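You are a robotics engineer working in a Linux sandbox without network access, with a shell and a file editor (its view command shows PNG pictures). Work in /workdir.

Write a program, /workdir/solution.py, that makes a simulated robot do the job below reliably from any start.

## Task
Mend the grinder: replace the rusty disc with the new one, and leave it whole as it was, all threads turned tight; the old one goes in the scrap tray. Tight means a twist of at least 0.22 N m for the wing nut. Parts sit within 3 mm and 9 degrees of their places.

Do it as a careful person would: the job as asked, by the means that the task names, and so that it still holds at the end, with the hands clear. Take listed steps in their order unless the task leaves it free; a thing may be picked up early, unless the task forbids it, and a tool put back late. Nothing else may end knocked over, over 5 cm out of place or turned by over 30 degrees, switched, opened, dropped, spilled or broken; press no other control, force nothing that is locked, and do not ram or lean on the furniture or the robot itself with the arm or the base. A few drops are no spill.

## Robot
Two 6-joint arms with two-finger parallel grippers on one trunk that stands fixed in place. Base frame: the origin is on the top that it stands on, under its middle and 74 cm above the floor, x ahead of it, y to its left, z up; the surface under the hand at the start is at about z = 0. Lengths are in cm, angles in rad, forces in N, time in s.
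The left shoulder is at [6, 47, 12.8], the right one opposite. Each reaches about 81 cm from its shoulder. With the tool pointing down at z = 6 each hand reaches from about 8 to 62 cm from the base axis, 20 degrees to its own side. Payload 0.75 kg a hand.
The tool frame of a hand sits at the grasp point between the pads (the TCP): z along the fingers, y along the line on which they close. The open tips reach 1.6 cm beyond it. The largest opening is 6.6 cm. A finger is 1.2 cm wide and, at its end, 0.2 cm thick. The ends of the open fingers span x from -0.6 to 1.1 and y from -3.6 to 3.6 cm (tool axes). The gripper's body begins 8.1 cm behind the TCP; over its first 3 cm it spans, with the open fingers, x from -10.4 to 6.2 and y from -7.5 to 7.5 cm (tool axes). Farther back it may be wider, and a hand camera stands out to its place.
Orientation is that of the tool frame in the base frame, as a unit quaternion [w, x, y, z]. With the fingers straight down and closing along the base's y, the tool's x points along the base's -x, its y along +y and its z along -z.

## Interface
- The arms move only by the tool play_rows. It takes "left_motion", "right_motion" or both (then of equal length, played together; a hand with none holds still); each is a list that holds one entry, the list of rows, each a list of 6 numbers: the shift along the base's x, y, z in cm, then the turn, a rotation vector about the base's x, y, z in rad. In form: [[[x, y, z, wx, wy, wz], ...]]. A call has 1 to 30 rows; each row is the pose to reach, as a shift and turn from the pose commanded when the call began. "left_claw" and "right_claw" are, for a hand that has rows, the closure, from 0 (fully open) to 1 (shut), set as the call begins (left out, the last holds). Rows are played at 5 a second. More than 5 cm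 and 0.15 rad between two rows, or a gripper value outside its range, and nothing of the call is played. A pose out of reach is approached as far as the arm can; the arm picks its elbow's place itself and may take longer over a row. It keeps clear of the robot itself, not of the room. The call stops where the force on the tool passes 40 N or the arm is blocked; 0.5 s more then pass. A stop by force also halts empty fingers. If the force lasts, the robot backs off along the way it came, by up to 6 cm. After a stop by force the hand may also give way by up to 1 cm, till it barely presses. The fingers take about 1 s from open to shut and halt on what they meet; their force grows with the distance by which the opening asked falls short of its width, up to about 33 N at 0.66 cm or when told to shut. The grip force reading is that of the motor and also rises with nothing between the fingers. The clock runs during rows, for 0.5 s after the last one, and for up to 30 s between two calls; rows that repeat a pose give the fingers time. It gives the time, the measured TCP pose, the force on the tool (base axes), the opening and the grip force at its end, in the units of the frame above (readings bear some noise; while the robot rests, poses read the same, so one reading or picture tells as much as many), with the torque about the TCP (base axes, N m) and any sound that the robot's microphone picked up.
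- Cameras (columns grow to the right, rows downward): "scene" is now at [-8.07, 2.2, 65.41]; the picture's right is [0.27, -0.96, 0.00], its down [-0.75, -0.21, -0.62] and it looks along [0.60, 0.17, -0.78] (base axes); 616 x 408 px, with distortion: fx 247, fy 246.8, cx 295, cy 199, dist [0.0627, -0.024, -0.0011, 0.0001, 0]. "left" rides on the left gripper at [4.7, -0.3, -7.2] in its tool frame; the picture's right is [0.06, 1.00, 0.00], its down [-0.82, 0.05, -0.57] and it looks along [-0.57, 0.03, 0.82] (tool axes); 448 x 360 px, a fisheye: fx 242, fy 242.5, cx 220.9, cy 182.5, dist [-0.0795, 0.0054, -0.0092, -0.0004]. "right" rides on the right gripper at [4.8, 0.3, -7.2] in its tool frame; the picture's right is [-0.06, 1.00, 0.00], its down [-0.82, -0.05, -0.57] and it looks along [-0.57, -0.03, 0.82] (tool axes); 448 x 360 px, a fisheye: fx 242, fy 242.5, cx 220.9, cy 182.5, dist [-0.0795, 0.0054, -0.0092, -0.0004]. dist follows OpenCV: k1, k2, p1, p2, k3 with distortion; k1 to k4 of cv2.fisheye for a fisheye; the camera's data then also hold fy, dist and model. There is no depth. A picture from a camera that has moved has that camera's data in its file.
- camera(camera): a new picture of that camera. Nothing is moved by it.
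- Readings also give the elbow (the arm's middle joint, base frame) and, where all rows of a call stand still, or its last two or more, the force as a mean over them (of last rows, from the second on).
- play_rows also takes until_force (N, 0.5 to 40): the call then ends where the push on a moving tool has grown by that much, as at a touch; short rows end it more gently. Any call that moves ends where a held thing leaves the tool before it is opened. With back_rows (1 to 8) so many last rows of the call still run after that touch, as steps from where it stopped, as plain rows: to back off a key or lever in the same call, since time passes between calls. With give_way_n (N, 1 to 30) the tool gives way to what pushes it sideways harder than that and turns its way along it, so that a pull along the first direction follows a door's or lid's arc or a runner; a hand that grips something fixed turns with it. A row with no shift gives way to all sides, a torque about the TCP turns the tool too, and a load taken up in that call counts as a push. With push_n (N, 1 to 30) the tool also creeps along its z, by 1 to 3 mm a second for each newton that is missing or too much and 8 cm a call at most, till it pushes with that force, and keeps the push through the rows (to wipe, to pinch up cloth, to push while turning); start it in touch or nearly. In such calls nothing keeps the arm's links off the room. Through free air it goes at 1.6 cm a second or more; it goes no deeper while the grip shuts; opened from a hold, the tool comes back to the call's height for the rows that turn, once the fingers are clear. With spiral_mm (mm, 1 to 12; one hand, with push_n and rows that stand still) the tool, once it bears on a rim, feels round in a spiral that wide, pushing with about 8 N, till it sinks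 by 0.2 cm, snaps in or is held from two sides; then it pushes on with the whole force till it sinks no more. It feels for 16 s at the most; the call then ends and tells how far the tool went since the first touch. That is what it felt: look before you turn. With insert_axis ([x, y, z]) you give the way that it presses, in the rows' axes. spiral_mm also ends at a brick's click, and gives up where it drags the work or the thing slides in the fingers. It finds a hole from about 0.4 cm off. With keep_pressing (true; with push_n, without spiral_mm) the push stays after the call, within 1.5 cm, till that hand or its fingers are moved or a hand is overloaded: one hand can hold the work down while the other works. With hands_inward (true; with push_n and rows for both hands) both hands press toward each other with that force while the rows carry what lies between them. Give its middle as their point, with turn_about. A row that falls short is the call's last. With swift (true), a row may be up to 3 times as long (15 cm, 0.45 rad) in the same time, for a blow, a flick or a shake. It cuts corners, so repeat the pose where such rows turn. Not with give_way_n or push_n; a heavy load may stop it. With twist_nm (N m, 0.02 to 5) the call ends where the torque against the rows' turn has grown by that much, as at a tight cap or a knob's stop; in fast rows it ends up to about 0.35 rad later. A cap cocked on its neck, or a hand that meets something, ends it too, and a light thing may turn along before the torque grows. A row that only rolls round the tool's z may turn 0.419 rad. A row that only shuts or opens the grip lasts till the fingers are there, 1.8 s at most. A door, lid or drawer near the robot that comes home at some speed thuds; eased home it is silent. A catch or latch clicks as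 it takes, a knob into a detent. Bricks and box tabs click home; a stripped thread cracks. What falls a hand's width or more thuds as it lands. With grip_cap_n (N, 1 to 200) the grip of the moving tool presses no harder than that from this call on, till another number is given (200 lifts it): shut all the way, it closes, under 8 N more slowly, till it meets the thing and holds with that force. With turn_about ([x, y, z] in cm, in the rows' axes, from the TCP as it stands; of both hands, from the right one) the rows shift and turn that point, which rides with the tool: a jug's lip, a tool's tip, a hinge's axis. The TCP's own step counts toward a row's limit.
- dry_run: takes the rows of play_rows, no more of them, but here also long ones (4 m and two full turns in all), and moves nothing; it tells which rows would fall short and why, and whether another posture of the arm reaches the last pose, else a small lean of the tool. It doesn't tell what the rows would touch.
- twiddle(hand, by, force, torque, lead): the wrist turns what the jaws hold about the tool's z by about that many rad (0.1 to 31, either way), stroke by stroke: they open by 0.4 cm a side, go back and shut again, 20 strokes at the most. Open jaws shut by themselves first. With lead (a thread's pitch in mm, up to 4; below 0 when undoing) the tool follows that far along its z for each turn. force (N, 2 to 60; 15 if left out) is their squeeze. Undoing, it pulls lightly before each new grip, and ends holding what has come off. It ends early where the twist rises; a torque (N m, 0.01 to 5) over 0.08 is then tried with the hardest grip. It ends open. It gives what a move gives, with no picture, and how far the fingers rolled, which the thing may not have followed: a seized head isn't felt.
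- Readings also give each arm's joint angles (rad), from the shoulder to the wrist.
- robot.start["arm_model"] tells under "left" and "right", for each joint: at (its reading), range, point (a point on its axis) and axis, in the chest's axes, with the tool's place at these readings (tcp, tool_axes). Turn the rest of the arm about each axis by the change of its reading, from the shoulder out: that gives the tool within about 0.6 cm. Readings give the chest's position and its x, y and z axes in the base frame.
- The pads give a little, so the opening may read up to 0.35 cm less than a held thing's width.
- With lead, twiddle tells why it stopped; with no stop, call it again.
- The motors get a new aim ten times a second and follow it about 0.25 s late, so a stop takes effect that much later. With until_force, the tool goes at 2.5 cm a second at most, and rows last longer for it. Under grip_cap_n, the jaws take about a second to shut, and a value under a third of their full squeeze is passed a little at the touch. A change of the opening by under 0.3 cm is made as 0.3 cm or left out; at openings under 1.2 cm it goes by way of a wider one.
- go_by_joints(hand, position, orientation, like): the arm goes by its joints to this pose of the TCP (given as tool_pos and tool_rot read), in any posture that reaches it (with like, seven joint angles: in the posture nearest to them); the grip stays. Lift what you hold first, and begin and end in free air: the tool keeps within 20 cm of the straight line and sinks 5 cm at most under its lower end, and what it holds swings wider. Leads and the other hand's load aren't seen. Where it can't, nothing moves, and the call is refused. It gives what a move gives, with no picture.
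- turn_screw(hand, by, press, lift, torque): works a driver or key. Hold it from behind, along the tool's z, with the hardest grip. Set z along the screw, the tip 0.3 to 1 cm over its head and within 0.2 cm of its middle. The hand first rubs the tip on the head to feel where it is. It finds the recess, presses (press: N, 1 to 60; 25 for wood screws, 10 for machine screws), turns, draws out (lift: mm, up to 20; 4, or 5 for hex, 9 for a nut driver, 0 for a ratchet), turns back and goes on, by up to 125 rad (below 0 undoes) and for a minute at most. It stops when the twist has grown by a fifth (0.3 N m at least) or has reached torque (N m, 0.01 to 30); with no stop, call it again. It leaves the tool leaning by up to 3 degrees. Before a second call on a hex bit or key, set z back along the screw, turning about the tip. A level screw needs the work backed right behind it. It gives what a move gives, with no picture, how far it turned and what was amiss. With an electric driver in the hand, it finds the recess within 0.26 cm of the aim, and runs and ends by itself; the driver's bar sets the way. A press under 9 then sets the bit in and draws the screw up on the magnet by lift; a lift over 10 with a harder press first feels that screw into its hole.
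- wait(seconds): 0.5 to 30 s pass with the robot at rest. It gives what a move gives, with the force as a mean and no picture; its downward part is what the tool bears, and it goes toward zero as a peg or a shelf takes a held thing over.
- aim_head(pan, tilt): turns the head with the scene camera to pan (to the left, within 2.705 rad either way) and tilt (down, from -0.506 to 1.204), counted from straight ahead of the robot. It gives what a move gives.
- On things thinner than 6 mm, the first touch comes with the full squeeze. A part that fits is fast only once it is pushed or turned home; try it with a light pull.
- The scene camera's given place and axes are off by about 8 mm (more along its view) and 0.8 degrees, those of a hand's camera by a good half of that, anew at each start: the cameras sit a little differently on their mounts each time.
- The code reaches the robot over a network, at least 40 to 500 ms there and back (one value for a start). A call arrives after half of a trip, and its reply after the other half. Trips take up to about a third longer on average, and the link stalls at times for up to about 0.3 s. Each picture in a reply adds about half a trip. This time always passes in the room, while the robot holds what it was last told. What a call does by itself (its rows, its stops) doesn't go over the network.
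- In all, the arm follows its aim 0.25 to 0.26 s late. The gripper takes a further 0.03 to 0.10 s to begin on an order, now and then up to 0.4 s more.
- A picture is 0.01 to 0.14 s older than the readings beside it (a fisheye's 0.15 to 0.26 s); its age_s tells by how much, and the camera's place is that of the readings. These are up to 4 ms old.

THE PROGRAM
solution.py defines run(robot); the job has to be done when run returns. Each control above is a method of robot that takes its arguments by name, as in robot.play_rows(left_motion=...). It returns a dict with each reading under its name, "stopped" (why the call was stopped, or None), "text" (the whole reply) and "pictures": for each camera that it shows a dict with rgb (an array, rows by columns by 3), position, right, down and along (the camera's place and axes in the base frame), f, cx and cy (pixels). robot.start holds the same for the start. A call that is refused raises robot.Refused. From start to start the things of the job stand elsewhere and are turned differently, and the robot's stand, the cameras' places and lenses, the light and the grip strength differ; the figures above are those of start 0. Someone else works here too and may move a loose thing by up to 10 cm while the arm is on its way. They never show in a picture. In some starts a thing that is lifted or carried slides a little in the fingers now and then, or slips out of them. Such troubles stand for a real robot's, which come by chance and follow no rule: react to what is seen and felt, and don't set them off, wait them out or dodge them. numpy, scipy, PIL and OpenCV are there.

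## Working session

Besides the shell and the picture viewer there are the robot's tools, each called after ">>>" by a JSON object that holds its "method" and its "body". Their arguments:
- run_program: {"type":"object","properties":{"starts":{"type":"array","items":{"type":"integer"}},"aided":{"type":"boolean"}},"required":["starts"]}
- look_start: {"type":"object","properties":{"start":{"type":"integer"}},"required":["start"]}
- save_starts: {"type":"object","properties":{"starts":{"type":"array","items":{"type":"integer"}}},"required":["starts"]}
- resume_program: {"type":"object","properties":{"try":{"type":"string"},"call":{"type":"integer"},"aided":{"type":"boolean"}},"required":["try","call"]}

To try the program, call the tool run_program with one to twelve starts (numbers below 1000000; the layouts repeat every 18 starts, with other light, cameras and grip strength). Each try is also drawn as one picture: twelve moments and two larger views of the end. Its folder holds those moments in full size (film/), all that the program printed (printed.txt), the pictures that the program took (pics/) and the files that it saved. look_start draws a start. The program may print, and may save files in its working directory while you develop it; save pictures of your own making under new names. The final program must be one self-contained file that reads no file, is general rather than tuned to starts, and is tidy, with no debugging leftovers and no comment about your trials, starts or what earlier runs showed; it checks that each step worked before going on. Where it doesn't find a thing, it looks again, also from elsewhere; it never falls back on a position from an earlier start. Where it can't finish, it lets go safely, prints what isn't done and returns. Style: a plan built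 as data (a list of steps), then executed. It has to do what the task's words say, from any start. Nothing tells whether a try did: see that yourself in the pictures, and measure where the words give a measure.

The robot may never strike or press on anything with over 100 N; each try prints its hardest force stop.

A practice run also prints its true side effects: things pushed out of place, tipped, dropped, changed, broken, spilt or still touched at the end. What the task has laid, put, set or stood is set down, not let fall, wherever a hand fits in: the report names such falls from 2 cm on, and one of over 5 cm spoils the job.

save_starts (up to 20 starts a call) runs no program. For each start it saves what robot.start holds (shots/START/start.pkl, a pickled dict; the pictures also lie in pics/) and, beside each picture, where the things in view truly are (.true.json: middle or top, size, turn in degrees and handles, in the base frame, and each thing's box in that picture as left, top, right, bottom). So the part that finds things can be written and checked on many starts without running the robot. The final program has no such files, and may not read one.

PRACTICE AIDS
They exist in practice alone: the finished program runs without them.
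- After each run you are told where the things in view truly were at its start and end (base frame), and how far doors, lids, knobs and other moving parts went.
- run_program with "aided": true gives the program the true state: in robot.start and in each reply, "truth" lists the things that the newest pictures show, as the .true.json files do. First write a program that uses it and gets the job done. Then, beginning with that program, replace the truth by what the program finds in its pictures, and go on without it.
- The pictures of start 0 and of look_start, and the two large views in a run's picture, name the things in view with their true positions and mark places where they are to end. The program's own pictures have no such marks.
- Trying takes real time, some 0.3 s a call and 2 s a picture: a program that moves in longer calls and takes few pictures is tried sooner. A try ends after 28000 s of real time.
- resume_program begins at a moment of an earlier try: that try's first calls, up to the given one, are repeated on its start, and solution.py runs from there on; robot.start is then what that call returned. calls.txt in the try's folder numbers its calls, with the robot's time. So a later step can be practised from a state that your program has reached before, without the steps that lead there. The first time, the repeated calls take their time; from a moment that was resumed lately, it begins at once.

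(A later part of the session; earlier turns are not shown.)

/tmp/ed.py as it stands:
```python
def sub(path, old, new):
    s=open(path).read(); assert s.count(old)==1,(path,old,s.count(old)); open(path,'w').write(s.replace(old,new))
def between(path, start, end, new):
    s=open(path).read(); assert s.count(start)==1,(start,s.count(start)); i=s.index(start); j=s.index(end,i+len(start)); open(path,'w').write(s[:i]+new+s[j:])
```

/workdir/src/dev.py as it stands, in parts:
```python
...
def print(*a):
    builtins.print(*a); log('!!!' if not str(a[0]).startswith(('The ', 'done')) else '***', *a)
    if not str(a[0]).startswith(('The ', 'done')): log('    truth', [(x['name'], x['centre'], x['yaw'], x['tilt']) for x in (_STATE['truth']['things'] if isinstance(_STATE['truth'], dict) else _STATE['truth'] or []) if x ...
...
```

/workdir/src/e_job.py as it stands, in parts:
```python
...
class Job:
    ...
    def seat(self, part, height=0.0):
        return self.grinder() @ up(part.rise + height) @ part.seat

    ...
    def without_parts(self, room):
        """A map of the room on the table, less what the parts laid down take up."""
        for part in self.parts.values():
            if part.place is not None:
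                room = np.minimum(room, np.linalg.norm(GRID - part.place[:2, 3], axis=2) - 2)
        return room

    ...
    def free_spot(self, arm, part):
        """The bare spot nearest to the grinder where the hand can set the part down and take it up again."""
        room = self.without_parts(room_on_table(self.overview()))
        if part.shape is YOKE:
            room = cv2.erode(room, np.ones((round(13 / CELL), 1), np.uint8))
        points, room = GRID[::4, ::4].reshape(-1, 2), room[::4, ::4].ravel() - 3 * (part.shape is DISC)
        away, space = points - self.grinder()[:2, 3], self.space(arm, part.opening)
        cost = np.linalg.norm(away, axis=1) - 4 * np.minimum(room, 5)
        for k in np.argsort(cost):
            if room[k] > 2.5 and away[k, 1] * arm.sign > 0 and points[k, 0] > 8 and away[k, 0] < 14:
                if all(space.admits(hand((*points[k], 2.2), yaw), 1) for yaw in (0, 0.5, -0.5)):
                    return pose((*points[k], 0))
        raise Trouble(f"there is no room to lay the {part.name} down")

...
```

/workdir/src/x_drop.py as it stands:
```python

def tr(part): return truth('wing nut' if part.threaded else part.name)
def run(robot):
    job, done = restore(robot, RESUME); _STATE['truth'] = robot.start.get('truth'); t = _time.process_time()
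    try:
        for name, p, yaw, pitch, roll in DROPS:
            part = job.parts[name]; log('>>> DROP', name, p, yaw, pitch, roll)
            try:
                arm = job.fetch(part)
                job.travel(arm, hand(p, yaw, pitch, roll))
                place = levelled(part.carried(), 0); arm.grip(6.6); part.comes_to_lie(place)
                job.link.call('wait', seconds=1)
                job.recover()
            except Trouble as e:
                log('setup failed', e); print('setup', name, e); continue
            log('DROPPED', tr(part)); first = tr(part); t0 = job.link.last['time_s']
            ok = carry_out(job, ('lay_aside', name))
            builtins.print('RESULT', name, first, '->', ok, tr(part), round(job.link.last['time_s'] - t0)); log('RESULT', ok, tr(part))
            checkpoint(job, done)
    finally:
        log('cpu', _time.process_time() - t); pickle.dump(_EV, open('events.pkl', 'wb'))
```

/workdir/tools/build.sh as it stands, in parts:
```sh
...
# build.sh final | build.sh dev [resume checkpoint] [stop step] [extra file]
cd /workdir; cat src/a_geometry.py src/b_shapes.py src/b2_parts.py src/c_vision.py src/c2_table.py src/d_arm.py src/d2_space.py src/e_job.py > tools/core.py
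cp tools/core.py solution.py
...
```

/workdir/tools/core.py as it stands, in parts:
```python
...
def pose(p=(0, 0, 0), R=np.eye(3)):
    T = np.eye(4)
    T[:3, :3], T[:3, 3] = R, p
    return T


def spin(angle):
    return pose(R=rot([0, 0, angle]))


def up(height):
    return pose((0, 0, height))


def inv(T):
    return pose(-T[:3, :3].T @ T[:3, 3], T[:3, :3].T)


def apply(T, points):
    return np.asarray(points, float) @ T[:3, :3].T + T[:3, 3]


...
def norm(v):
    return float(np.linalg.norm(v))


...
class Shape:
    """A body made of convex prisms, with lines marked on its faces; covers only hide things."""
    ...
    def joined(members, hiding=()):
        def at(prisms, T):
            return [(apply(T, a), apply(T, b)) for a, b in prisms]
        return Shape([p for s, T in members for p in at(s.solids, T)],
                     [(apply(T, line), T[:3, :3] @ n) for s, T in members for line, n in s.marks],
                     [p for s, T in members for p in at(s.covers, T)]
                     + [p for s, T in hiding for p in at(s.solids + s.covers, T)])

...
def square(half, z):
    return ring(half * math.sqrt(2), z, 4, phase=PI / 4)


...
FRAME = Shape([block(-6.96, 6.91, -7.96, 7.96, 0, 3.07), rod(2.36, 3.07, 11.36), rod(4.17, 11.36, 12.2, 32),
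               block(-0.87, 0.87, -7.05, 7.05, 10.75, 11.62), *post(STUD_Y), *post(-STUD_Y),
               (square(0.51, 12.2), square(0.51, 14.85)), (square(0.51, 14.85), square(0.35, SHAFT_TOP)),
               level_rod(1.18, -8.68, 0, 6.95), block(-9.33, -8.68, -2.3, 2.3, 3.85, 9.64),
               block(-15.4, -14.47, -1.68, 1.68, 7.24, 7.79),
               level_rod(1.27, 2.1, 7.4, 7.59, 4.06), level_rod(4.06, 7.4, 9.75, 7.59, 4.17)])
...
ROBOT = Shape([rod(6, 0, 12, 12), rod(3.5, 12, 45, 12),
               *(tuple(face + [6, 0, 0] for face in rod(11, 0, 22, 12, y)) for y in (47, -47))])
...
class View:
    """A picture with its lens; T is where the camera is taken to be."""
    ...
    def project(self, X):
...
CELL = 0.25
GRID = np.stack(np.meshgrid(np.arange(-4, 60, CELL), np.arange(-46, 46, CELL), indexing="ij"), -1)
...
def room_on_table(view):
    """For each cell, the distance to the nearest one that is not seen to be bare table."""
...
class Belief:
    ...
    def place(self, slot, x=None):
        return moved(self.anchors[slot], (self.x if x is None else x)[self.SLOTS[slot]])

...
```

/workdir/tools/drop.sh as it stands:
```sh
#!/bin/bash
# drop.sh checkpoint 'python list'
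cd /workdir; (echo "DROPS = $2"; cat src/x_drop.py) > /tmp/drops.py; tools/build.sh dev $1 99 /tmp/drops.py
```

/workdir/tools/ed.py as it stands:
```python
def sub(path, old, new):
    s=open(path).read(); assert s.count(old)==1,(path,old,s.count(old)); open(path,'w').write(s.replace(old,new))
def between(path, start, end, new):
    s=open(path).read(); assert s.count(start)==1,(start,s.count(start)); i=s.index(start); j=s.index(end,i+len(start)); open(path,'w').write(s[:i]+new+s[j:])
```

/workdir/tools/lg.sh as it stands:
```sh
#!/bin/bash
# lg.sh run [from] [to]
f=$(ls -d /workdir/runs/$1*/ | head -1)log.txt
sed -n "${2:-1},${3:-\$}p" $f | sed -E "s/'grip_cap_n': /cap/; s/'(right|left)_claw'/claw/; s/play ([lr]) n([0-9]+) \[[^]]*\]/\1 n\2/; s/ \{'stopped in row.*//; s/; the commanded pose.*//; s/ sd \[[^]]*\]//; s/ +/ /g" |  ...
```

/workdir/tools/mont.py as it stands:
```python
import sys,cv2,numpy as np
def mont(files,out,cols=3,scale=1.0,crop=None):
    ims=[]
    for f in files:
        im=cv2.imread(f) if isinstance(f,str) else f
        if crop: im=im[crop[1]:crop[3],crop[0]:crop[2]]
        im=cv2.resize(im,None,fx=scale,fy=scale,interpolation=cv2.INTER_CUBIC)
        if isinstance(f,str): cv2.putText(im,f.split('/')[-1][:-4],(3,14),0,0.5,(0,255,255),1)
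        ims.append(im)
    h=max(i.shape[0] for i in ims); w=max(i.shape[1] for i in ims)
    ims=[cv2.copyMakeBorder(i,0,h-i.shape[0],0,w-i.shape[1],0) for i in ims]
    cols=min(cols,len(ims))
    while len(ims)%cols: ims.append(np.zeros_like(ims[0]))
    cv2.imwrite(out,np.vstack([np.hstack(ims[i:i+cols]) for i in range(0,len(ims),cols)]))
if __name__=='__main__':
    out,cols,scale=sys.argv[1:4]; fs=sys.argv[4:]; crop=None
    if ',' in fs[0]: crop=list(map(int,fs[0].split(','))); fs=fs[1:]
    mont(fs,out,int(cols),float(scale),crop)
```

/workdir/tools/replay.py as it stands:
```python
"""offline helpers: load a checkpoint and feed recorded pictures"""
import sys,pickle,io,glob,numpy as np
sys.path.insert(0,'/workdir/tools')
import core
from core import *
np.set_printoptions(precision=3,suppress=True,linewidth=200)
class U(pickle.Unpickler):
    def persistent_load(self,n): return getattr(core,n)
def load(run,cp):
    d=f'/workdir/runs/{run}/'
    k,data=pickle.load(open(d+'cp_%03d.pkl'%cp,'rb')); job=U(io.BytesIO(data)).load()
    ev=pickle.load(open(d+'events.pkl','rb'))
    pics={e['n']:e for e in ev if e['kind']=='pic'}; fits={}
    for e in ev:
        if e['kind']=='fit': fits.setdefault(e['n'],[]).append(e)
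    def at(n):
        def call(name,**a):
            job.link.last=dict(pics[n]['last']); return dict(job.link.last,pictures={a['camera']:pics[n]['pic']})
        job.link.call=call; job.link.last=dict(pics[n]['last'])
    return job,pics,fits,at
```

```bash
cd /workdir && W=220 tools/lg.sh 031_start35 | cut -c1-220 | head -150
```

```text
>>> DROP brass collar (26, -22, 5) 0 -1.1 0
> pick_up brass collar
> find brass collar 
> travel 
#227 t464 r n6 -> [18.04 -21.24 7.95] lean 0.2 hd 0 F [0.20 0.80 -0.30] Tz 0.02 op 4.37 gf 0.1 
> make_out brass collar 
#228 camera right
 best(F0 at [18.01 -21.19 0.00]) COLLAR score 0.86 n 183 strain 0.1 step [-0.00 0.02 0.03 0.14 0.17 1.20] [18.03 -21.19 0.03] lean 0.2 hd -90
> choose_grip brass collar 
#229 t465 r n1 {cap200, claw: 0.33} -> [18.04 -21.24 7.95] lean 0.3 hd 0 F [0.35 0.53 -0.01] Tz -0.02 op 4.37 gf 0.0 
> travel 
#230 t467 r n7 -> [18.19 -21.26 4.92] lean 0.2 hd 0 F [0.10 -1.20 -1.50] Tz 0.0 op 4.37 gf 0.0 
#231 camera right
 fit COLLAR score 0.79 n 225 strain 0.1 step [0.01 -0.01 0.04 0.11 -0.10 0.39] [18.02 -21.20 0.07] lean 0.2 hd -90
#232 t469 r n7 -> [18.30 -21.15 3.23] lean 0.1 hd 0 F [1.00 1.50 0.10] Tz -0.01 op 4.37 gf 0.0 
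#233 camera right
 fit COLLAR score 0.77 n 254 strain 0.4 step [0.00 0.04 -0.00 -0.08 0.05 0.88] [18.07 -21.19 0.06] lean 0.1 hd -89
#234 t472 r n7 -> [18.44 -21.09 2.02] lean 0.1 hd 1 F [1.20 2.30 -1.40] Tz 0.02 op 4.37 gf 0.0 
#235 t473 r n5 -> [18.37 -21.14 2.02] lean 0.2 hd 1 F [0.60 -0.40 -1.60] Tz -0.03 op 4.37 gf 0.2 
> take brass collar 
#236 t474 r n1 {cap30, claw: 1.0} -> [18.38 -21.14 2.03] lean 0.2 hd 1 F [0.02 0.37 -0.47] Tz 0.02 op 2.58 gf 32.9 
#237 t477 r n10 {'until_force': 18} -> [18.51 -21.09 4.19] lean 0.4 hd 1 F [0.70 1.50 -0.80] Tz 0.0 op 2.58 gf 32.6 
< take None [([18.0, -21.1, 2.7], -179.0, 0)] [([20.0, 1.0, 8.6], -90.0, 0)]
> travel 
#238 t480 r n13 -> [18.54 -21.12 23.00] lean 0.3 hd 1 F [-0.60 0.30 -0.30] Tz 0.01 op 2.58 gf 33.2 
#239 t485 r n20 -> [26.05 -21.93 22.83] lean 62.2 hd -0 F [-0.30 1.20 0.20] Tz -0.13 op 2.58 gf 33.5 
#240 t489 r n14 -> [25.99 -22.07 4.82] lean 63.1 hd 0 F [-1.00 0.10 -2.50] Tz -0.02 op 2.58 gf 32.8 
#241 t490 r n1 {cap200, claw: 0.0} -> [25.99 -22.06 4.82] lean 63.1 hd 0 F [0.06 0.04 -1.18] Tz -0.02 op 6.57 gf 0.1 
#242 t492 wait r n1 [0.00 0.00 0.00 0.00 0.00 0.00] {'seconds': 1} -> [25.99 -22.05 4.84] lean 63.2 hd 0 F [0.07 -0.15 -0.61] Tz 0.01 op 6.57 gf 0.0 
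> recover 
#243 t492 r n1 {cap200, claw: 0.24} -> [26.00 -22.05 4.84] lean 63.2 hd 0 F [-0.09 -0.24 -0.91] Tz 0.04 op 4.98 gf 0.0 
#244 t495 r n11 -> [22.37 -22.02 6.62] lean 63.2 hd 0 F [-0.30 3.40 -2.10] Tz -0.04 op 4.98 gf 0.0 
DROPPED [([28.3, -21.9, 1.4], 177.0, 0)]
> pick_up brass collar
> find brass collar 
> travel 
#245 t502 r n28 -> [27.79 -22.01 8.09] lean 0.7 hd -0 F [1.40 0.50 0.10] Tz 0.05 op 4.98 gf 0.0 
> make_out brass collar 
#246 camera right
 best(F0 at [27.61 -22.07 0.00]) COLLAR score 0.83 n 188 strain 8.9 step [-0.10 0.97 0.99 0.31 -0.07 2.49] [28.58 -21.95 0.99] lean 0.3 hd -87
> choose_grip brass collar 
#247 t503 r n1 {cap200, claw: 0.33} -> [27.75 -22.00 8.02] lean 0.5 hd -0 F [1.51 1.78 0.44] Tz 0.03 op 4.37 gf 0.0 
> travel 
#248 t505 r n6 -> [28.93 -22.06 5.95] lean 0.4 hd -0 F [1.30 0.50 0.60] Tz -0.04 op 4.37 gf 0.1 
#249 camera right
 fit COLLAR score 0.77 n 224 strain 0.3 step [0.02 -0.03 0.08 -0.17 0.10 0.54] [28.55 -22.01 0.96] lean 0.1 hd -86
#250 t508 r n8 -> [28.79 -21.91 4.22] lean 0.2 hd 0 F [0.50 0.70 0.00] Tz 0.02 op 4.37 gf 0.2 
#251 camera right
 fit COLLAR score 0.72 n 253 strain 0.3 step [-0.01 0.01 0.02 0.20 0.50 0.77] [28.56 -21.98 0.95] lean 0.6 hd -86
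#252 t510 r n7 -> [28.88 -21.95 2.99] lean 0.1 hd 1 F [0.20 0.60 -0.10] Tz -0.01 op 4.37 gf 0.0 
> take brass collar 
#253 t511 r n1 {cap30, claw: 1.0} -> [28.92 -21.92 2.99] lean 0.3 hd 1 F [1.03 1.19 0.03] Tz -0.01 op 2.58 gf 32.6 
#254 t514 r n10 {'until_force': 18} -> [28.96 -21.87 5.16] lean 0.5 hd 1 F [2.00 1.50 -0.70] Tz 0.0 op 2.58 gf 33.1 
< take None [([28.4, -21.8, 3.6], 177.0, 0)] [([20.0, 1.0, 8.6], -90.0, 0)]
> free_spot brass collar
#255 camera scene
 fit joined score 0.57 n 591 strain 2.4 step [0.08 0.30 0.06 0.55 -0.30 1.06] [23.13 1.25 -0.03] lean 0.6 hd 0
< free_spot [22.00 -17.00 0.00] lean 0.0 hd -0 [([28.4, -21.8, 3.6], 177.0, 0)] [([20.0, 1.0, 8.6], -90.0, 0)]
> set_down brass collar 
> travel 
#256 t517 r n6 -> [29.07 -21.78 6.98] lean 0.6 hd 1 F [2.90 3.90 0.00] Tz -0.04 op 2.58 gf 32.9 
#257 t519 r n9 -> [22.30 -17.19 7.04] lean 0.6 hd 0 F [-1.60 -2.60 -0.90] Tz -0.01 op 2.58 gf 33.2 
#258 t521 r n7 -> [22.39 -17.13 4.25] lean 0.1 hd -0 F [-1.60 -1.30 -1.30] Tz 0.02 op 2.58 gf 33.1 
#259 camera right
 fit COLLAR score 0.63 n 236 strain 0.1 step [-0.00 0.02 0.02 -0.26 -0.05 1.00] [22.05 -17.13 2.23] lean 0.2 hd -86
#260 t524 r n18 {'until_force': 5} -> [22.43 -17.09 2.89] lean 0.2 hd 0 F [0.00 0.10 1.70] Tz 0.0 op 2.58 gf 32.7 stopped in row 8 (right hand): the force on the tool changed by as much as was asked
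> let_go brass collar
#261 t526 r n5 -> [22.40 -17.16 3.05] lean 0.5 hd 0 F [-0.61 -0.75 -2.19] Tz 0.01 op 2.58 gf 33.9 
#262 t526 r n1 {cap200, claw: 0.33} -> [22.44 -17.11 3.06] lean 0.5 hd 0 F [0.59 0.67 -1.26] Tz -0.04 op 4.37 gf 0.1 
#263 t529 r n8 -> [22.48 -17.06 6.90] lean 0.5 hd -0 F [-0.20 0.30 -0.20] Tz 0.01 op 4.37 gf 0.0 
#264 camera right
< let_go [([21.8, -17.0, 1.0], 178.0, 25)] [([20.0, 1.0, 8.6], -90.0, 0)]
 fit COLLAR score 0.56 n 190 strain 2.1 step [-0.16 0.24 -0.31 1.22 0.39 0.44] [22.32 -16.91 -0.31] lean 1.3 hd -85
RESULT True [([21.8, -17.0, 1.0], 178.0, 25)]
=== checkpoint after step 6 call 264
>>> DROP right nut (24, -18, 5) 0 -1.1 0
> pick_up right nut
> find right nut 
> travel 
#265 t532 r n12 -> [22.37 -17.00 22.96] lean 0.3 hd 0 F [-0.70 0.40 0.10] Tz 0.01 op 4.37 gf 0.0 
#266 t535 r n9 -> [13.07 -15.52 22.95] lean 0.2 hd 0 F [0.00 -2.30 -3.00] Tz 0.0 op 4.37 gf 0.0 
#267 t538 r n11 -> [13.13 -15.44 8.21] lean 0.0 hd 0 F [-0.40 -2.90 -0.50] Tz 0.04 op 4.37 gf 0.0 
> make_out right nut 
#268 camera right
 best(F0 at [13.09 -15.38 0.00]) NUT score 0.76 n 220 strain 0.4 step [0.02 -0.02 -0.10 -0.50 0.38 0.66] [13.06 -15.39 -0.10] lean 0.6 hd -112
> choose_grip right nut 
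#269 t540 r n1 {cap200, claw: 0.24} -> [13.21 -15.45 8.25] lean 0.1 hd 0 F [-0.24 -1.28 -0.36] Tz -0.01 op 4.98 gf 0.1 
> travel 
#270 t543 r n10 -> [13.12 -15.29 4.76] lean 0.3 hd -22 F [-1.10 -0.80 -1.10] Tz 0.01 op 4.98 gf 0.1 
#271 camera right
 fit NUT score 0.74 n 248 strain 0.2 step [0.02 0.03 -0.01 0.21 -0.31 -0.31] [13.09 -15.42 -0.11] lean 0.1 hd -112
#272 t545 r n7 -> [13.19 -15.41 3.09] lean 0.2 hd -22 F [0.10 -0.20 -1.60] Tz -0.03 op 4.98 gf 0.0 
#273 camera right
 fit NUT score 0.71 n 285 strain 0.0 step [-0.00 0.01 -0.01 0.14 0.09 -0.05] [13.09 -15.40 -0.10] lean 0.2 hd -112
#274 t547 r n7 -> [13.13 -15.38 1.91] lean 0.4 hd -22 F [-0.20 -0.70 -0.10] Tz -0.01 op 4.98 gf 0.0 
> take right nut 
#275 t549 r n1 {cap30, claw: 1.0} -> [13.11 -15.36 1.92] lean 0.4 hd -22 F [-0.35 -1.33 -0.14] Tz -0.02 op 1.29 gf 33.5 
#276 t552 r n10 {'until_force': 18} -> [13.07 -15.21 3.91] lean 0.6 hd -22 F [0.40 2.00 -1.30] Tz 0.01 op 1.29 gf 32.9 
< take None [([27.3, 17.4, 1.0], -21.0, 0), ([12.8, -15.2, 3.0], -21.0, 0)] [([20.0, 1.0, 8.6], -90.0, 0)]
> travel 
#277 t555 r n13 -> [13.31 -15.04 23.00] lean 0.6 hd -22 F [0.60 0.80 0.10] Tz -0.02 op 1.29 gf 33.7 
#278 t559 r n17 -> [23.89 -18.12 22.87] lean 62.8 hd -0 F [0.00 0.10 -1.50] Tz -0.08 op 1.29 gf 32.8 
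#279 t562 r n13 -> [23.83 -17.77 5.16] lean 62.9 hd 0 F [0.50 -0.70 0.90] Tz -0.04 op 1.29 gf 32.8 
#280 t564 r n1 {cap200, claw: 0.0} -> [23.82 -17.78 5.14] lean 62.7 hd 0 F [-0.22 -0.54 -0.04] Tz -0.01 op 6.57 gf 0.0 
#281 t565 wait r n1 [0.00 0.00 0.00 0.00 0.00 0.00] {'seconds': 1} -> [23.83 -17.78 5.15] lean 62.7 hd 0 F [-0.29 0.13 -0.36] Tz -0.03 op 6.57 gf 0.0 
> recover 
#282 t566 r n1 {cap200, claw: 0.24} -> [23.84 -17.73 5.17] lean 62.9 hd 0 F [0.00 0.51 -0.09] Tz -0.03 op 4.98 gf 0.0 
#283 t569 r n11 -> [20.38 -17.88 6.74] lean 62.9 hd 0 F [-0.30 -0.70 -1.10] Tz 0.04 op 4.98 gf 0.0 
DROPPED [([27.3, 17.4, 1.0], -21.0, 0), ([25.9, -17.5, 1.9], 3.0, 0)]
> pick_up right nut
> find right nut 
> travel 
#284 t572 r n12 -> [20.42 -17.90 23.02] lean 62.6 hd 0 F [-0.30 0.90 0.50] Tz -0.06 op 4.98 gf 0.2 
#285 t578 r n22 -> [25.59 -17.65 23.06] lean 0.5 hd -0 F [-0.10 -0.40 0.70] Tz -0.02 op 4.98 gf 0.0 
#286 t581 r n12 -> [25.53 -17.92 8.06] lean 0.0 hd 0 F [-0.40 -1.30 0.50] Tz 0.01 op 4.98 gf 0.1 
> make_out right nut 
#287 camera right
 best(F0 at [25.62 -17.76 0.00]) NUT score 0.79 n 208 strain 6.9 step [-0.18 0.47 0.85 0.23 -1.12 -177.35] [26.09 -17.57 0.85] lean 0.7 hd 92
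> choose_grip right nut 
#288 t583 r n1 {cap200, claw: 0.24} -> [25.54 -17.92 8.04] lean 0.1 hd 0 F [-0.64 -0.96 -0.18] Tz 0.04 op 4.98 gf 0.1 
> travel 
#289 t585 r n7 -> [26.20 -17.51 5.55] lean 0.5 hd 2 F [0.40 -0.40 -0.60] Tz -0.02 op 4.98 gf 0.1 
#290 camera right
 fit NUT score 0.74 n 253 strain 0.7 step [0.01 0.05 0.18 0.39 -0.20 -0.01] [26.09 -17.58 0.88] lean 0.8 hd 92
#291 t587 r n7 -> [26.25 -17.42 3.99] lean 0.4 hd 2 F [0.60 1.80 -0.20] Tz 0.02 op 4.98 gf 0.2 
#292 t589 r n5 -> [26.19 -17.55 3.98] lean 0.8 hd 2 F [0.00 0.90 -0.80] Tz -0.01 op 4.98 gf 0.1 
#293 camera right
 fit NUT score 0.75 n 285 strain 0.3 step [-0.01 0.02 0.05 -0.02 -0.24 -0.16] [26.10 -17.59 0.87] lean 0.6 hd 92
#294 t591 r n7 -> [26.21 -17.48 2.84] lean 0.3 hd 2 F [1.30 1.40 -0.90] Tz -0.01 op 4.98 gf 0.0 
#295 t593 r n5 -> [26.12 -17.57 2.73] lean 0.4 hd 2 F [-0.90 -1.50 0.30] Tz 0.01 op 4.98 gf 0.0 
> take right nut 
#296 t594 r n1 {cap30, claw: 1.0} -> [26.12 -17.60 2.76] lean 0.6 hd 2 F [-1.32 -1.40 -0.46] Tz 0.04 op 1.29 gf 32.8 
#297 t597 r n10 {'until_force': 18} -> [26.12 -17.53 4.83] lean 0.6 hd 2 F [-0.30 0.80 -1.20] Tz 0.02 op 1.29 gf 32.7 
< take None [([27.3, 17.4, 1.0], -21.0, 0), ([25.9, -17.4, 4.0], 3.0, 0)] [([20.0, 1.0, 8.6], -90.0, 0)]
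> free_spot right nut
#298 camera scene
 fit joined score 0.57 n 592 strain 2.4 step [0.04 0.31 0.13 0.62 -0.28 1.00] [23.12 1.26 0.02] lean 0.7 hd -0
< free_spot [13.00 -15.00 0.00] lean 0.0 hd -0 [([27.3, 17.4, 1.0], -21.0, 0), ([25.9, -17.4, 4.0], 3.0, 0)] [([20.0, 1.0, 8.6], -90.0, 0)]
> set_down right nut 
> travel 
#299 t602 r n13 -> [26.19 -17.44 23.29] lean 0.6 hd 2 F [1.30 2.00 1.90] Tz 0.0 op 1.29 gf 33.0 
#300 t604 r n11 -> [12.97 -15.03 22.63] lean 0.2 hd 0 F [0.90 4.40 1.20] Tz 0.04 op 1.29 gf 33.3 
#301 t608 r n13 -> [12.99 -15.03 3.80] lean 0.2 hd -0 F [-0.10 1.00 -0.20] Tz 0.02 op 1.29 gf 33.2 
#302 camera right
 fit NUT score 0.70 n 265 strain 0.3 step [0.00 -0.00 0.07 -0.08 -0.01 0.13] [13.02 -15.04 1.98] lean 0.2 hd 90
#303 t611 r n18 {'until_force': 5} -> [12.99 -15.18 1.74] lean 0.5 hd -0 F [-0.20 -0.40 0.20] Tz 0.02 op 1.29 gf 33.0 stopped in row 11 (right hand): the force on the tool changed by as much as was asked
> let_go right nut
#304 t612 r n5 -> [12.97 -15.41 1.79] lean 1.2 hd 0 F [0.34 1.19 -1.99] Tz 0.01 op 1.29 gf 33.0 
#305 t614 r n1 {cap200, claw: 0.24} -> [13.01 -15.41 1.82] lean 1.2 hd 0 F [0.34 0.56 -2.31] Tz 0.0 op 4.98 gf 0.1 
#306 t616 r n9 -> [12.97 -15.31 5.75] lean 0.9 hd 0 F [-0.40 0.60 0.30] Tz 0.01 op 4.98 gf 0.1 
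```

View /workdir/runs/031_start35/film.png

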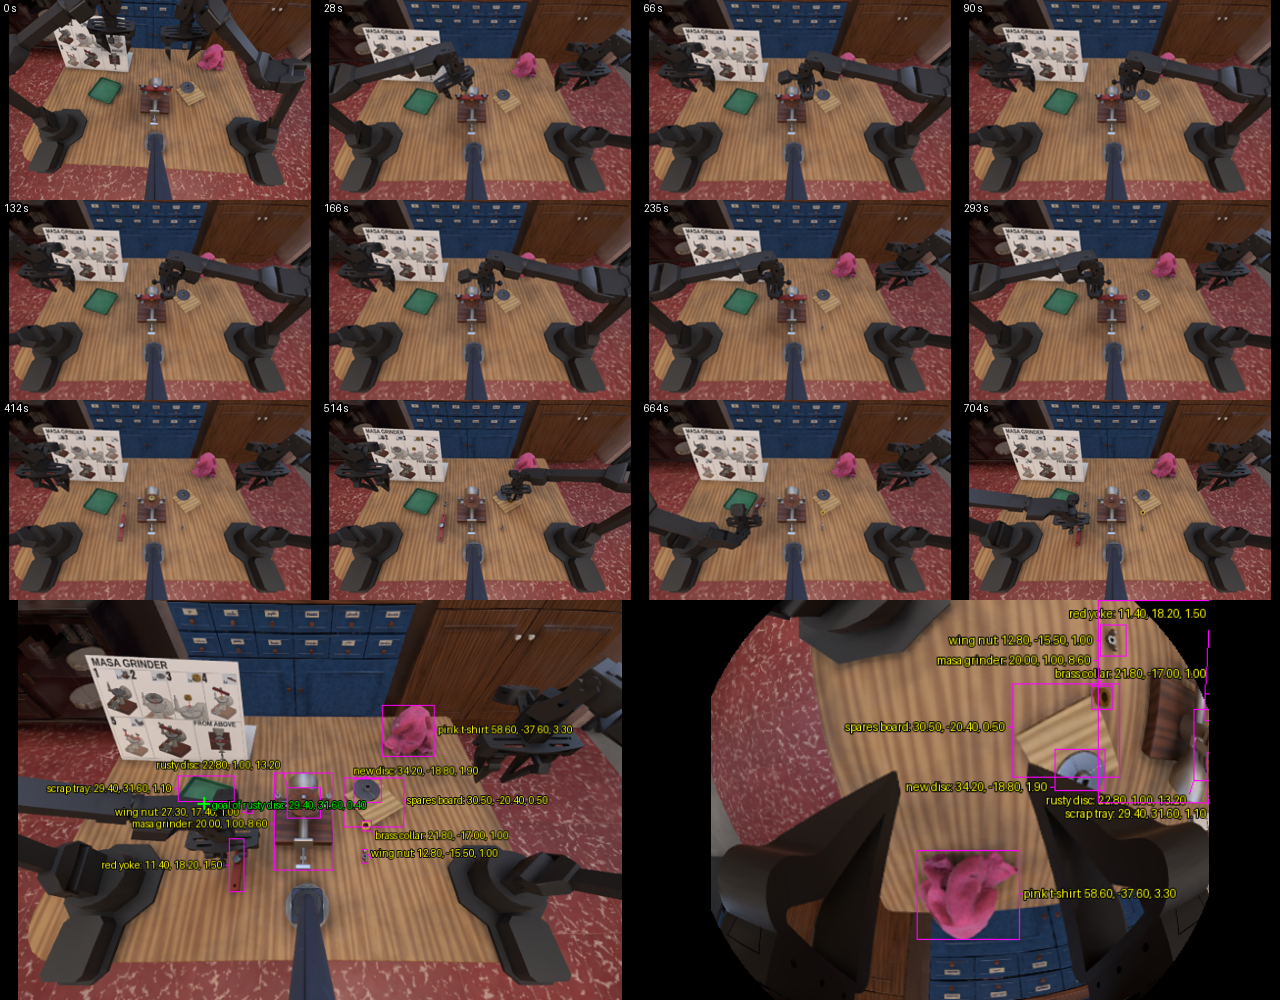

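```bash
cd /workdir && cat tools/r2.py; cat tools/common.py; ls shots | head -30; cat tools/evs.py
```

```text
from replay import *
for run in ('024_start1','024_start2'):
    job,pics,fits,at=load(run,19)
    for side in ('left','right'):
        arm=job.arms[side]; print(run,side,'mount',arm.mount[:3,3])
        for n,p in list(pics.items())[::2]:
            if p['cam']==side and n:
                at(n); M=inv(arm.read_pose())@View(p['pic']).T
                print(n,step_between(arm.mount,M)*[1,1,1,57,57,57], M[:3,3], 'hd %.0f'%np.degrees(heading(arm.read_pose())),arm.read_pose()[:3,3], 'chain-read', gap(arm.read_pose(),arm.chain(arm.joints())[0])[:3])
import numpy as np, cv2, json, pickle, time
from scipy.spatial.transform import Rotation as Rot
def quat2R(q): return Rot.from_quat([q[1],q[2],q[3],q[0]]).as_matrix()
def R2quat(R):
    q=Rot.from_matrix(R).as_quat(); return [float(q[3]),float(q[0]),float(q[1]),float(q[2])]
DOWN=np.array([[-1,0,0],[0,1,0],[0,0,-1.]])
def Rz(a): return Rot.from_rotvec([0,0,a]).as_matrix()
def Ry(a): return Rot.from_rotvec([0,a,0]).as_matrix()
def Rx(a): return Rot.from_rotvec([a,0,0]).as_matrix()
class Arm:
    def __init__(s,robot,side):
        s.r=robot; s.side=side
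        s.p=np.array(robot.start[side+'_tool_pos']); s.R=quat2R(robot.start[side+'_tool_rot'])
        s.last=robot.start
    def go(s,p=None,R=None,claw=None,step=3.0,rs=0.12,hold=1,**kw):
        p=s.p if p is None else np.array(p,float); R=s.R if R is None else R
        while True:
            d=p-s.p; w=Rot.from_matrix(R@s.R.T).as_rotvec()
            n=max(1,int(np.ceil(max(np.linalg.norm(d)/step,np.linalg.norm(w)/rs))))
            m=min(n,30-hold)
            rows=[list(map(float,np.r_[d*(i+1)/n,w*(i+1)/n])) for i in range(m)]
            rows+= [rows[-1]]*hold if m==n else []
            a={s.side+'_motion':[rows]}
            if claw is not None: a[s.side+'_claw']=claw
            o=s.r.play_rows(**a,**kw); s.last=o
            s.p=s.p+d*m/n; s.R=Rot.from_rotvec(w*m/n).as_matrix()@s.R
            if m==n or o['stopped']: break
        s.show(o); return o
    def show(s,o):
        h=s.side
        e=Rot.from_matrix(quat2R(o[h+'_tool_rot'])@s.R.T).as_rotvec()
        print(h,'t',o['time_s'],'cmd',np.round(s.p,2),'pos',o[h+'_tool_pos'],'rerr',np.round(np.degrees(e),1),'F',o[h+'_contact_force'],'T',o[h+'_ft_torque'],'open',o[h+'_opening'],'gf',o[h+'_finger_force'],'stop',o['stopped'],'pics',list(o.get('pictures',{})))
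0
1
10
11
12
13
14
15
16
17
2
3
4
5
6
7
8
9
import pickle, sys, cv2, numpy as np
sys.path.insert(0,'/workdir/tools')
import glob
def load(run): return pickle.load(open(glob.glob(f'/workdir/runs/{run}*/events.pkl')[0],'rb'))
def pics(ev): return {e['n']:e for e in ev if e['kind']=='pic' and e['n']>0}
if __name__=='__main__':
    from mont import mont
    P=pics(load(sys.argv[1])); cols,scale=int(sys.argv[2]),float(sys.argv[3]); a=sys.argv[4:]; crop=None
    if a and ',' in a[0]: crop=list(map(int,a[0].split(','))); a=a[1:]
    if not a: print(list(P)); sys.exit()
    ns=[n for x in a for n in ([int(x)] if '-' not in x else [m for m in P if int(x.split('-')[0])<=m<=int(x.split('-')[1])])]
    ims=[]
    for n in ns:
        im=P[n]['pic']['rgb'][...,::-1].copy()
        if crop: im=im[crop[1]:crop[3],crop[0]:crop[2]]
        im=cv2.resize(im,None,fx=scale,fy=scale,interpolation=cv2.INTER_CUBIC); cv2.putText(im,str(n),(3,14),0,.5,(0,255,255)); ims.append(im)
    mont(ims,'/workdir/view/a.png',cols)
```

```bash
cd /workdir && python3 - <<'E'
import json,glob
for s in range(18):
    f=glob.glob(f'shots/{s}/pics/*scene*.true.json')
    if not f: continue
    t=json.load(open(f[0])); t=t['things'] if isinstance(t,dict) else t
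    d={x['name']:x for x in t}
    print(s,[(k,d[k].get('centre') or d[k].get('top'),d[k].get('size'),d[k].get('yaw')) for k in ('spares board','new disc') if k in d],[ (k,d[k].get('centre')) for k in d if k not in ('spares board','new disc','brass collar','red yoke','wing nut','rusty disc','mill scrap','masa grinder leaflet')])
E
```

```text
0 [('spares board', [28.9, -25.1, 0.5], [13.0, 13.0, 0.9], -88.0), ('new disc', [23.4, -28.4, 1.9], [8.4, 8.4, 2.0], 97.0)] [('masa grinder', [20.0, 1.0, 8.6]), ('scrap tray', [28.2, 25.4, 1.1])]
1 [('spares board', [29.0, -27.9, 0.5], [13.0, 13.0, 0.9], -83.0), ('new disc', [21.1, -21.4, 1.7], [8.4, 8.4, 2.0], -79.0)] [('masa grinder', [20.0, 1.0, 8.6]), ('scrap tray', [33.5, 27.0, 1.1])]
2 [('spares board', [34.8, -21.2, 0.5], [13.0, 13.0, 0.9], -104.0), ('new disc', [28.3, -20.7, 1.9], [8.4, 8.4, 2.0], 169.0)] [('masa grinder', [20.0, 1.0, 8.6]), ('scrap tray', [36.0, 30.2, 1.1])]
3 [('spares board', [27.0, -26.5, 0.5], [13.0, 13.0, 0.9], -89.0), ('new disc', [18.9, -29.7, 1.7], [8.4, 8.4, 2.0], -59.0)] [('masa grinder', [20.0, 1.0, 8.6]), ('scrap tray', [26.4, 34.2, 1.1])]
4 [('spares board', [31.5, -28.1, 0.5], [13.0, 13.0, 0.9], -98.0), ('new disc', [35.2, -21.0, 1.7], [8.4, 8.4, 2.0], 50.0)] [('masa grinder', [20.0, 1.0, 8.6]), ('scrap tray', [24.5, 24.3, 1.1])]
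5 [('spares board', [29.6, -26.2, 0.5], [13.0, 13.0, 0.9], -92.0), ('new disc', [22.7, -28.0, 1.9], [8.4, 8.4, 2.0], 30.0)] [('masa grinder', [20.0, 1.0, 8.6]), ('scrap tray', [27.9, 32.6, 1.1])]
6 [('spares board', [27.0, -20.9, 0.5], [13.0, 13.0, 0.9], -81.0), ('new disc', [21.1, -28.4, 1.8], [8.4, 8.4, 2.0], 31.0)] [('masa grinder', [20.0, 1.0, 8.6]), ('scrap tray', [25.9, 25.3, 1.1])]
7 [('spares board', [26.4, -18.9, 0.5], [13.0, 13.0, 0.9], -116.0), ('new disc', [33.4, -32.1, 1.0], [8.4, 8.4, 2.0], -132.0)] [('masa grinder', [20.0, 1.0, 8.6]), ('scrap tray', [25.5, 23.8, 1.1])]
8 [('spares board', [31.3, -24.7, 0.5], [13.0, 13.0, 0.9], -67.0), ('new disc', [29.4, -32.4, 1.9], [8.4, 8.4, 2.0], 79.0)] [('masa grinder', [20.0, 1.0, 8.6]), ('scrap tray', [26.4, 29.6, 1.1])]
9 [('spares board', [29.2, -23.2, 0.5], [13.0, 13.0, 0.9], -94.0), ('new disc', [35.0, -28.9, 1.9], [8.4, 8.4, 2.0], -103.0)] [('masa grinder', [20.0, 1.0, 8.6]), ('scrap tray', [27.2, 32.2, 1.1])]
10 [('spares board', [30.5, -21.4, 0.5], [13.0, 13.0, 0.9], -107.0), ('new disc', [31.2, -28.2, 1.9], [8.4, 8.4, 2.0], 124.0)] [('masa grinder', [20.0, 1.0, 8.6]), ('scrap tray', [25.3, 29.1, 1.1])]
11 [('spares board', [25.1, -26.1, 0.5], [13.0, 13.0, 0.9], -78.0), ('new disc', [30.7, -32.4, 1.8], [8.4, 8.4, 2.0], 4.0)] [('masa grinder', [20.0, 1.0, 8.6]), ('scrap tray', [25.0, 25.6, 1.1])]
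12 [('spares board', [33.4, -26.0, 0.5], [13.0, 13.0, 0.9], -119.0), ('new disc', [34.6, -30.8, 1.9], [8.4, 8.4, 2.0], 107.0)] [('masa grinder', [20.0, 1.0, 8.6]), ('scrap tray', [27.3, 31.2, 1.1])]
13 [('spares board', [34.2, -20.4, 0.5], [13.0, 13.0, 0.9], -67.0), ('new disc', [20.4, -18.3, 1.0], [8.4, 8.4, 2.0], 154.0)] [('masa grinder', [20.0, 1.0, 8.6]), ('scrap tray', [25.6, 31.2, 1.1])]
14 [('spares board', [30.1, -20.2, 0.5], [13.0, 13.0, 0.9], -80.0), ('new disc', [23.6, -18.7, 1.9], [8.4, 8.4, 2.0], 42.0)] [('masa grinder', [20.0, 1.0, 8.6]), ('scrap tray', [28.5, 34.0, 1.1])]
15 [('spares board', [30.6, -24.4, 0.5], [13.0, 13.0, 0.9], -66.0), ('new disc', [28.3, -18.9, 1.9], [8.4, 8.4, 2.0], -30.0)] [('masa grinder', [20.0, 1.0, 8.6]), ('scrap tray', [26.7, 28.7, 1.1])]
16 [('spares board', [31.0, -26.4, 0.5], [13.0, 13.0, 0.9], -78.0), ('new disc', [24.3, -32.2, 1.7], [8.4, 8.4, 2.0], -19.0)] [('masa grinder', [20.0, 1.0, 8.6]), ('scrap tray', [26.4, 20.0, 1.1]), ('pink t-shirt', [58.6, -37.6, 3.3])]
17 [('spares board', [30.5, -20.4, 0.5], [13.0, 13.0, 0.9], -59.0), ('new disc', [34.2, -18.8, 1.9], [8.4, 8.4, 2.0], -10.0)] [('masa grinder', [20.0, 1.0, 8.6]), ('scrap tray', [29.4, 31.6, 1.1])]
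```

```bash
cd /workdir && cat tools/replay.py; ls runs | tail -30; grep -h "< free_spot" runs/029_*/log.txt runs/030_*/log.txt | cut -c1-40 | sort | uniq -c | sort -k5 | awk '{print $1,$4,$5}' | tr '\n' ';'
```

```text
"""offline helpers: load a checkpoint and feed recorded pictures"""
import sys,pickle,io,glob,numpy as np
sys.path.insert(0,'/workdir/tools')
import core
from core import *
np.set_printoptions(precision=3,suppress=True,linewidth=200)
class U(pickle.Unpickler):
    def persistent_load(self,n): return getattr(core,n)
def load(run,cp):
    d=f'/workdir/runs/{run}/'
    k,data=pickle.load(open(d+'cp_%03d.pkl'%cp,'rb')); job=U(io.BytesIO(data)).load()
    ev=pickle.load(open(d+'events.pkl','rb'))
    pics={e['n']:e for e in ev if e['kind']=='pic'}; fits={}
    for e in ev:
        if e['kind']=='fit': fits.setdefault(e['n'],[]).append(e)
    def at(n):
        def call(name,**a):
            job.link.last=dict(pics[n]['last']); return dict(job.link.last,pictures={a['camera']:pics[n]['pic']})
        job.link.call=call; job.link.last=dict(pics[n]['last'])
    return job,pics,fits,at
026_start6
026_start7
026_start8
026_start9
027_start11
027_start14
027_start16
027_start7
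028_start18
028_start19
028_start20
028_start21
028_start22
028_start23
029_start21
029_start24
029_start25
029_start26
029_start27
029_start28
029_start29
029_start30
029_start31
029_start32
029_start33
029_start34
030_start30
030_start35
030_start36
031_start35
1 [37.00 -12.00;4 [36.00 -12.00;2 [34.00 -13.00;1 [10.00 -14.00;1 [32.00 -14.00;2 [31.00 -14.00;1 [29.00 -15.00;8 [13.00 -15.00;1 [14.00 -16.00;1 [28.00 -16.00;3 [13.00 -16.00;1 [22.00 -17.00;1 [24.00 -17.00;2 [25.00 -17.00;1 [20.00 -18.00;1 [11.00 -21.00;1 [18.00 -21.00;1 [15.00 -23.00;1 [32.00 16.00;2 [31.00 16.00;1 [10.00 17.00;1 [29.00 17.00;2 [12.00 17.00;3 [14.00 17.00;3 [28.00 17.00;7 [13.00 17.00;1 [12.00 18.00;2 [13.00 18.00;2 [27.00 18.00;2 [9.00 23.00;1 [24.00 35.00;1 [28.00 41.00;1 [29.00 41.00;1 [34.00 41.00;
```

```bash
cd /workdir && cat > tools/rm.py <<'E'
"""room maps over all layouts from dev runs"""
import sys,pickle,glob,json,numpy as np,cv2
sys.path.insert(0,'/workdir/tools')
from core import *
from mont import mont
def overview(run):
    ev=pickle.load(open(run+'/events.pkl','rb'))
    pics=[e for e in ev if e['kind']=='pic' and e['cam']=='scene' and e['n']>0]
    e=pics[1]; f=[x for x in ev if x['kind']=='fit' and x['n']==e['n']][-1]
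    v=View(e['pic']); v.T=pose(np.array([22.8,1,0])-(v.T@f['T'])[:3,3])@v.T
    G=pose((22.8,1,0)); v.hiding.append((Shape.joined([(FRAME,G),(ROBOT,pose())]),inv(v.T)))
    return v
def truth(s):
    t=json.load(open(glob.glob(f'/workdir/shots/{s%18}/pics/*scene*.true.json')[0])); t=t['things'] if isinstance(t,dict) else t
    return {x['name']:x for x in t}
def top(v,z=0):
    X=apply(inv(v.T)@up(z),np.pad(GRID,((0,0),(0,0),(0,1))))
    return cv2.remap(v.rgb[...,::-1],v.project(X).astype(np.float32),None,cv2.INTER_CUBIC)
RUNS={}
for r in sorted(glob.glob('/workdir/runs/02[5-9]*')+glob.glob('/workdir/runs/030*')):
    if glob.glob(r+'/cp_005.pkl') or glob.glob(r+'/cp_00*.pkl'): RUNS[int(r.split('start')[1])]=r
if __name__=='__main__':
    ims=[]
    for s in map(int,sys.argv[1:]):
        v=overview(RUNS[s]); im=cv2.resize(top(v),None,fx=2,fy=2); room=cv2.resize(room_on_table(v),None,fx=2,fy=2)
        for lev,col in ((0.2,(0,0,255)),(2.5,(0,255,0))):
            c,_=cv2.findContours((room>lev).astype(np.uint8),cv2.RETR_LIST,cv2.CHAIN_APPROX_NONE); cv2.drawContours(im,c,-1,col,1)
        b=truth(s)['spares board']; P=apply(pose(b['centre'])@spin(np.radians(b['yaw'])),square(6.5,0))[:,:2]
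        cv2.polylines(im,[((P-GRID[0,0])/CELL*2)[:,::-1].astype(np.int32)],True,(255,255,0),1)
        im=np.ascontiguousarray(im[::-1,::-1][90:,330:]); cv2.putText(im,str(s),(3,14),0,.5,(0,255,255)); ims.append(im)
    mont(ims,'/workdir/view/a.png',4)
E
python3 -c "
import sys; sys.path.insert(0,'tools')
import rm; print(sorted(rm.RUNS))"; python3 tools/rm.py 21 24 25 26 27 28 29 30 31 32 33 35
```

```text
[6, 7, 8, 9, 10, 11, 12, 13, 14, 15, 16, 17, 21, 24, 25, 26, 27, 28, 29, 30, 31, 32, 33, 34, 35, 36]
```

View /workdir/view/a.png

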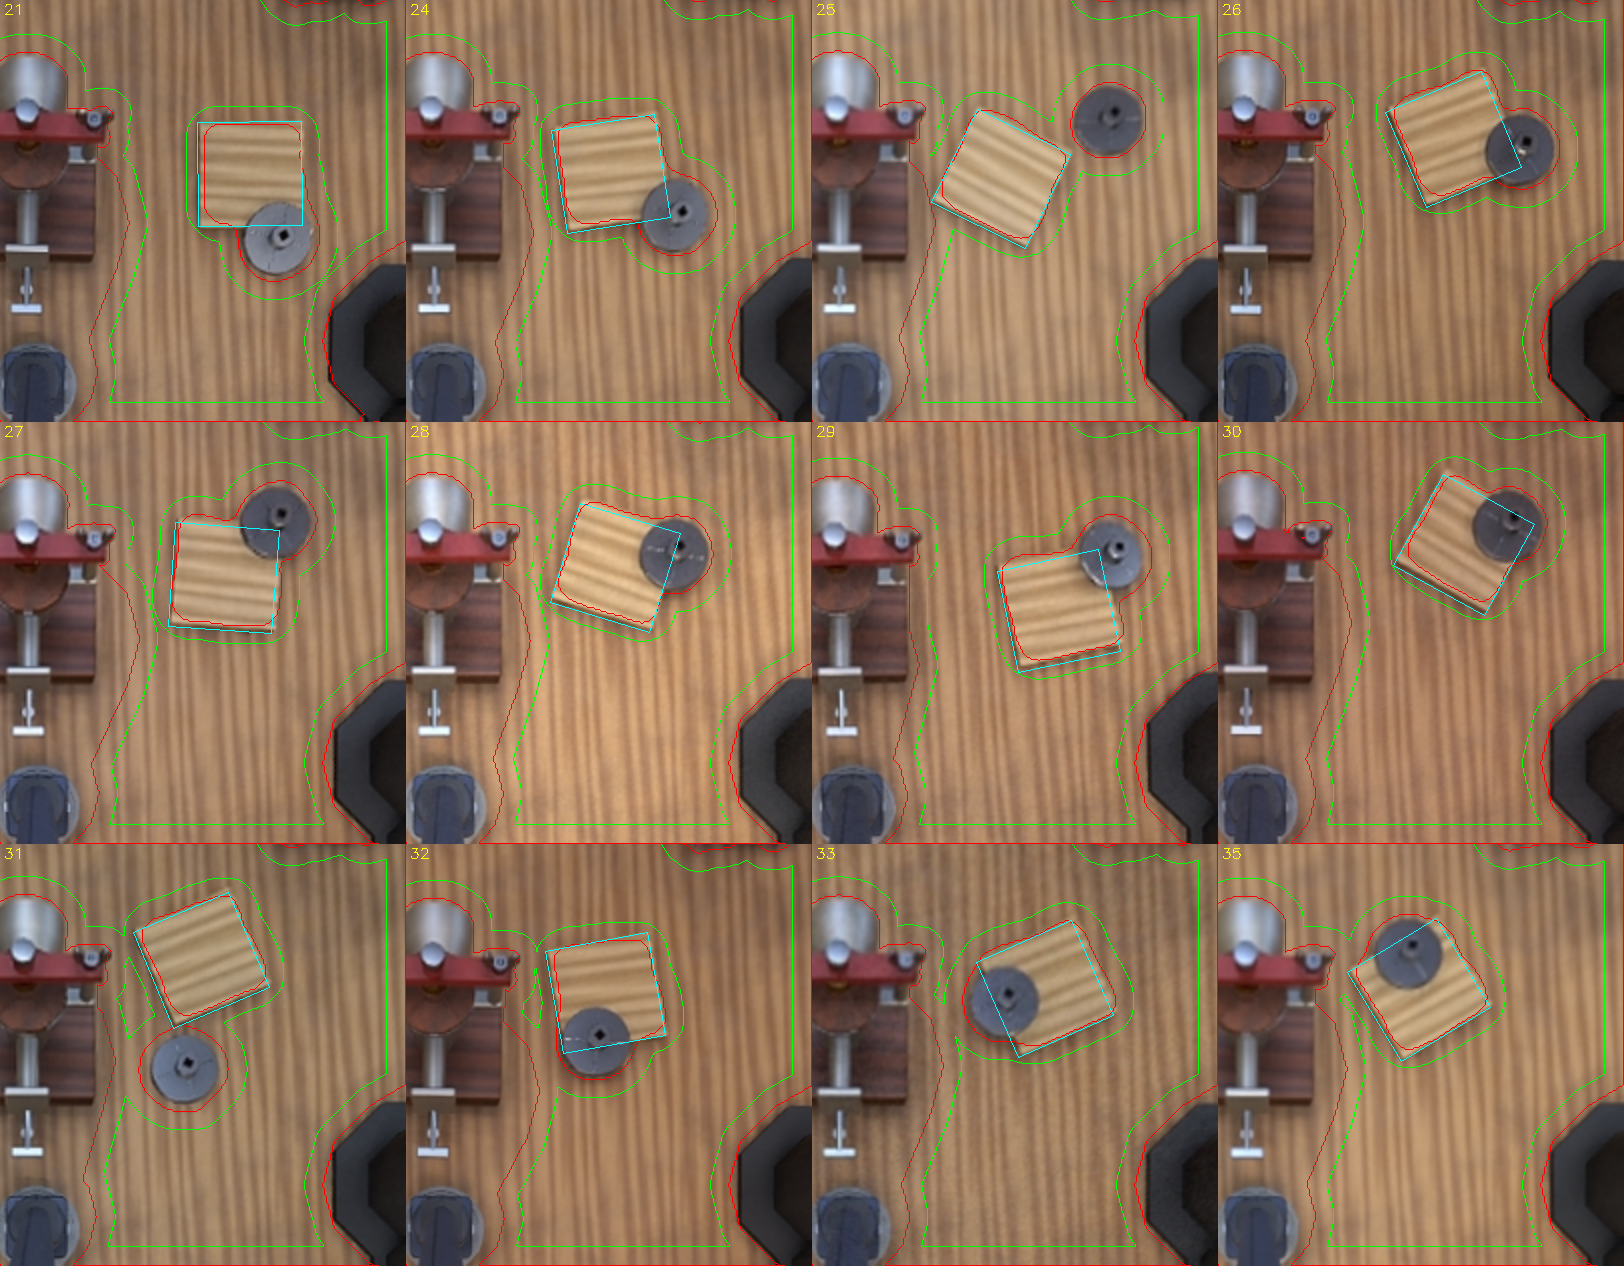

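```bash
cd /workdir && python3 - <<'E'
import sys; sys.path.insert(0,'tools')
from ed import *
sub('src/e_job.py','room = self.without_parts(room_on_table(self.overview()))','room = self.without_parts(np.minimum(self.room, room_on_table(self.overview())))')
s=open('src/x_drop.py').read()
s=s.replace("def tr(part): return truth('wing nut' if part.threaded else part.name)","def tr(part): return [t for t in truth('wing nut' if part.threaded else part.name) if not part.threaded or not any(o is not part and o.threaded and (o.seated and t[0][2] > 16.5 and abs(t[0][1] - 1 - o.seat[1, 3]) < 1 or o.place is not None and norm(o.place[:2, 3] - t[0][:2]) < 1.5) for o in _STATE['job'].parts.values())]")
s=s.replace("t = _time.process_time()\n","t = _time.process_time(); _STATE['job'] = job\n")
s=s.replace("builtins.print('RESULT', name, first,","builtins.print('RESULT', _STATE['n'], name, first,")
open('src/x_drop.py','w').write(s)
E
tools/drop.sh 030_start35/cp_226.pkl '[("brass collar",(22.8,-3.6,20),0,0,0),("right nut",(22.8,-4.6,22),0,0,0),("right nut",(19,-4.5,21),0,0,0),("left nut",(21,5,22),0,0,0),("red yoke",(20,7,22),0,0,0),("brass collar",(19,-1,22),0,0,0)]'
```

```text
(no output)
```

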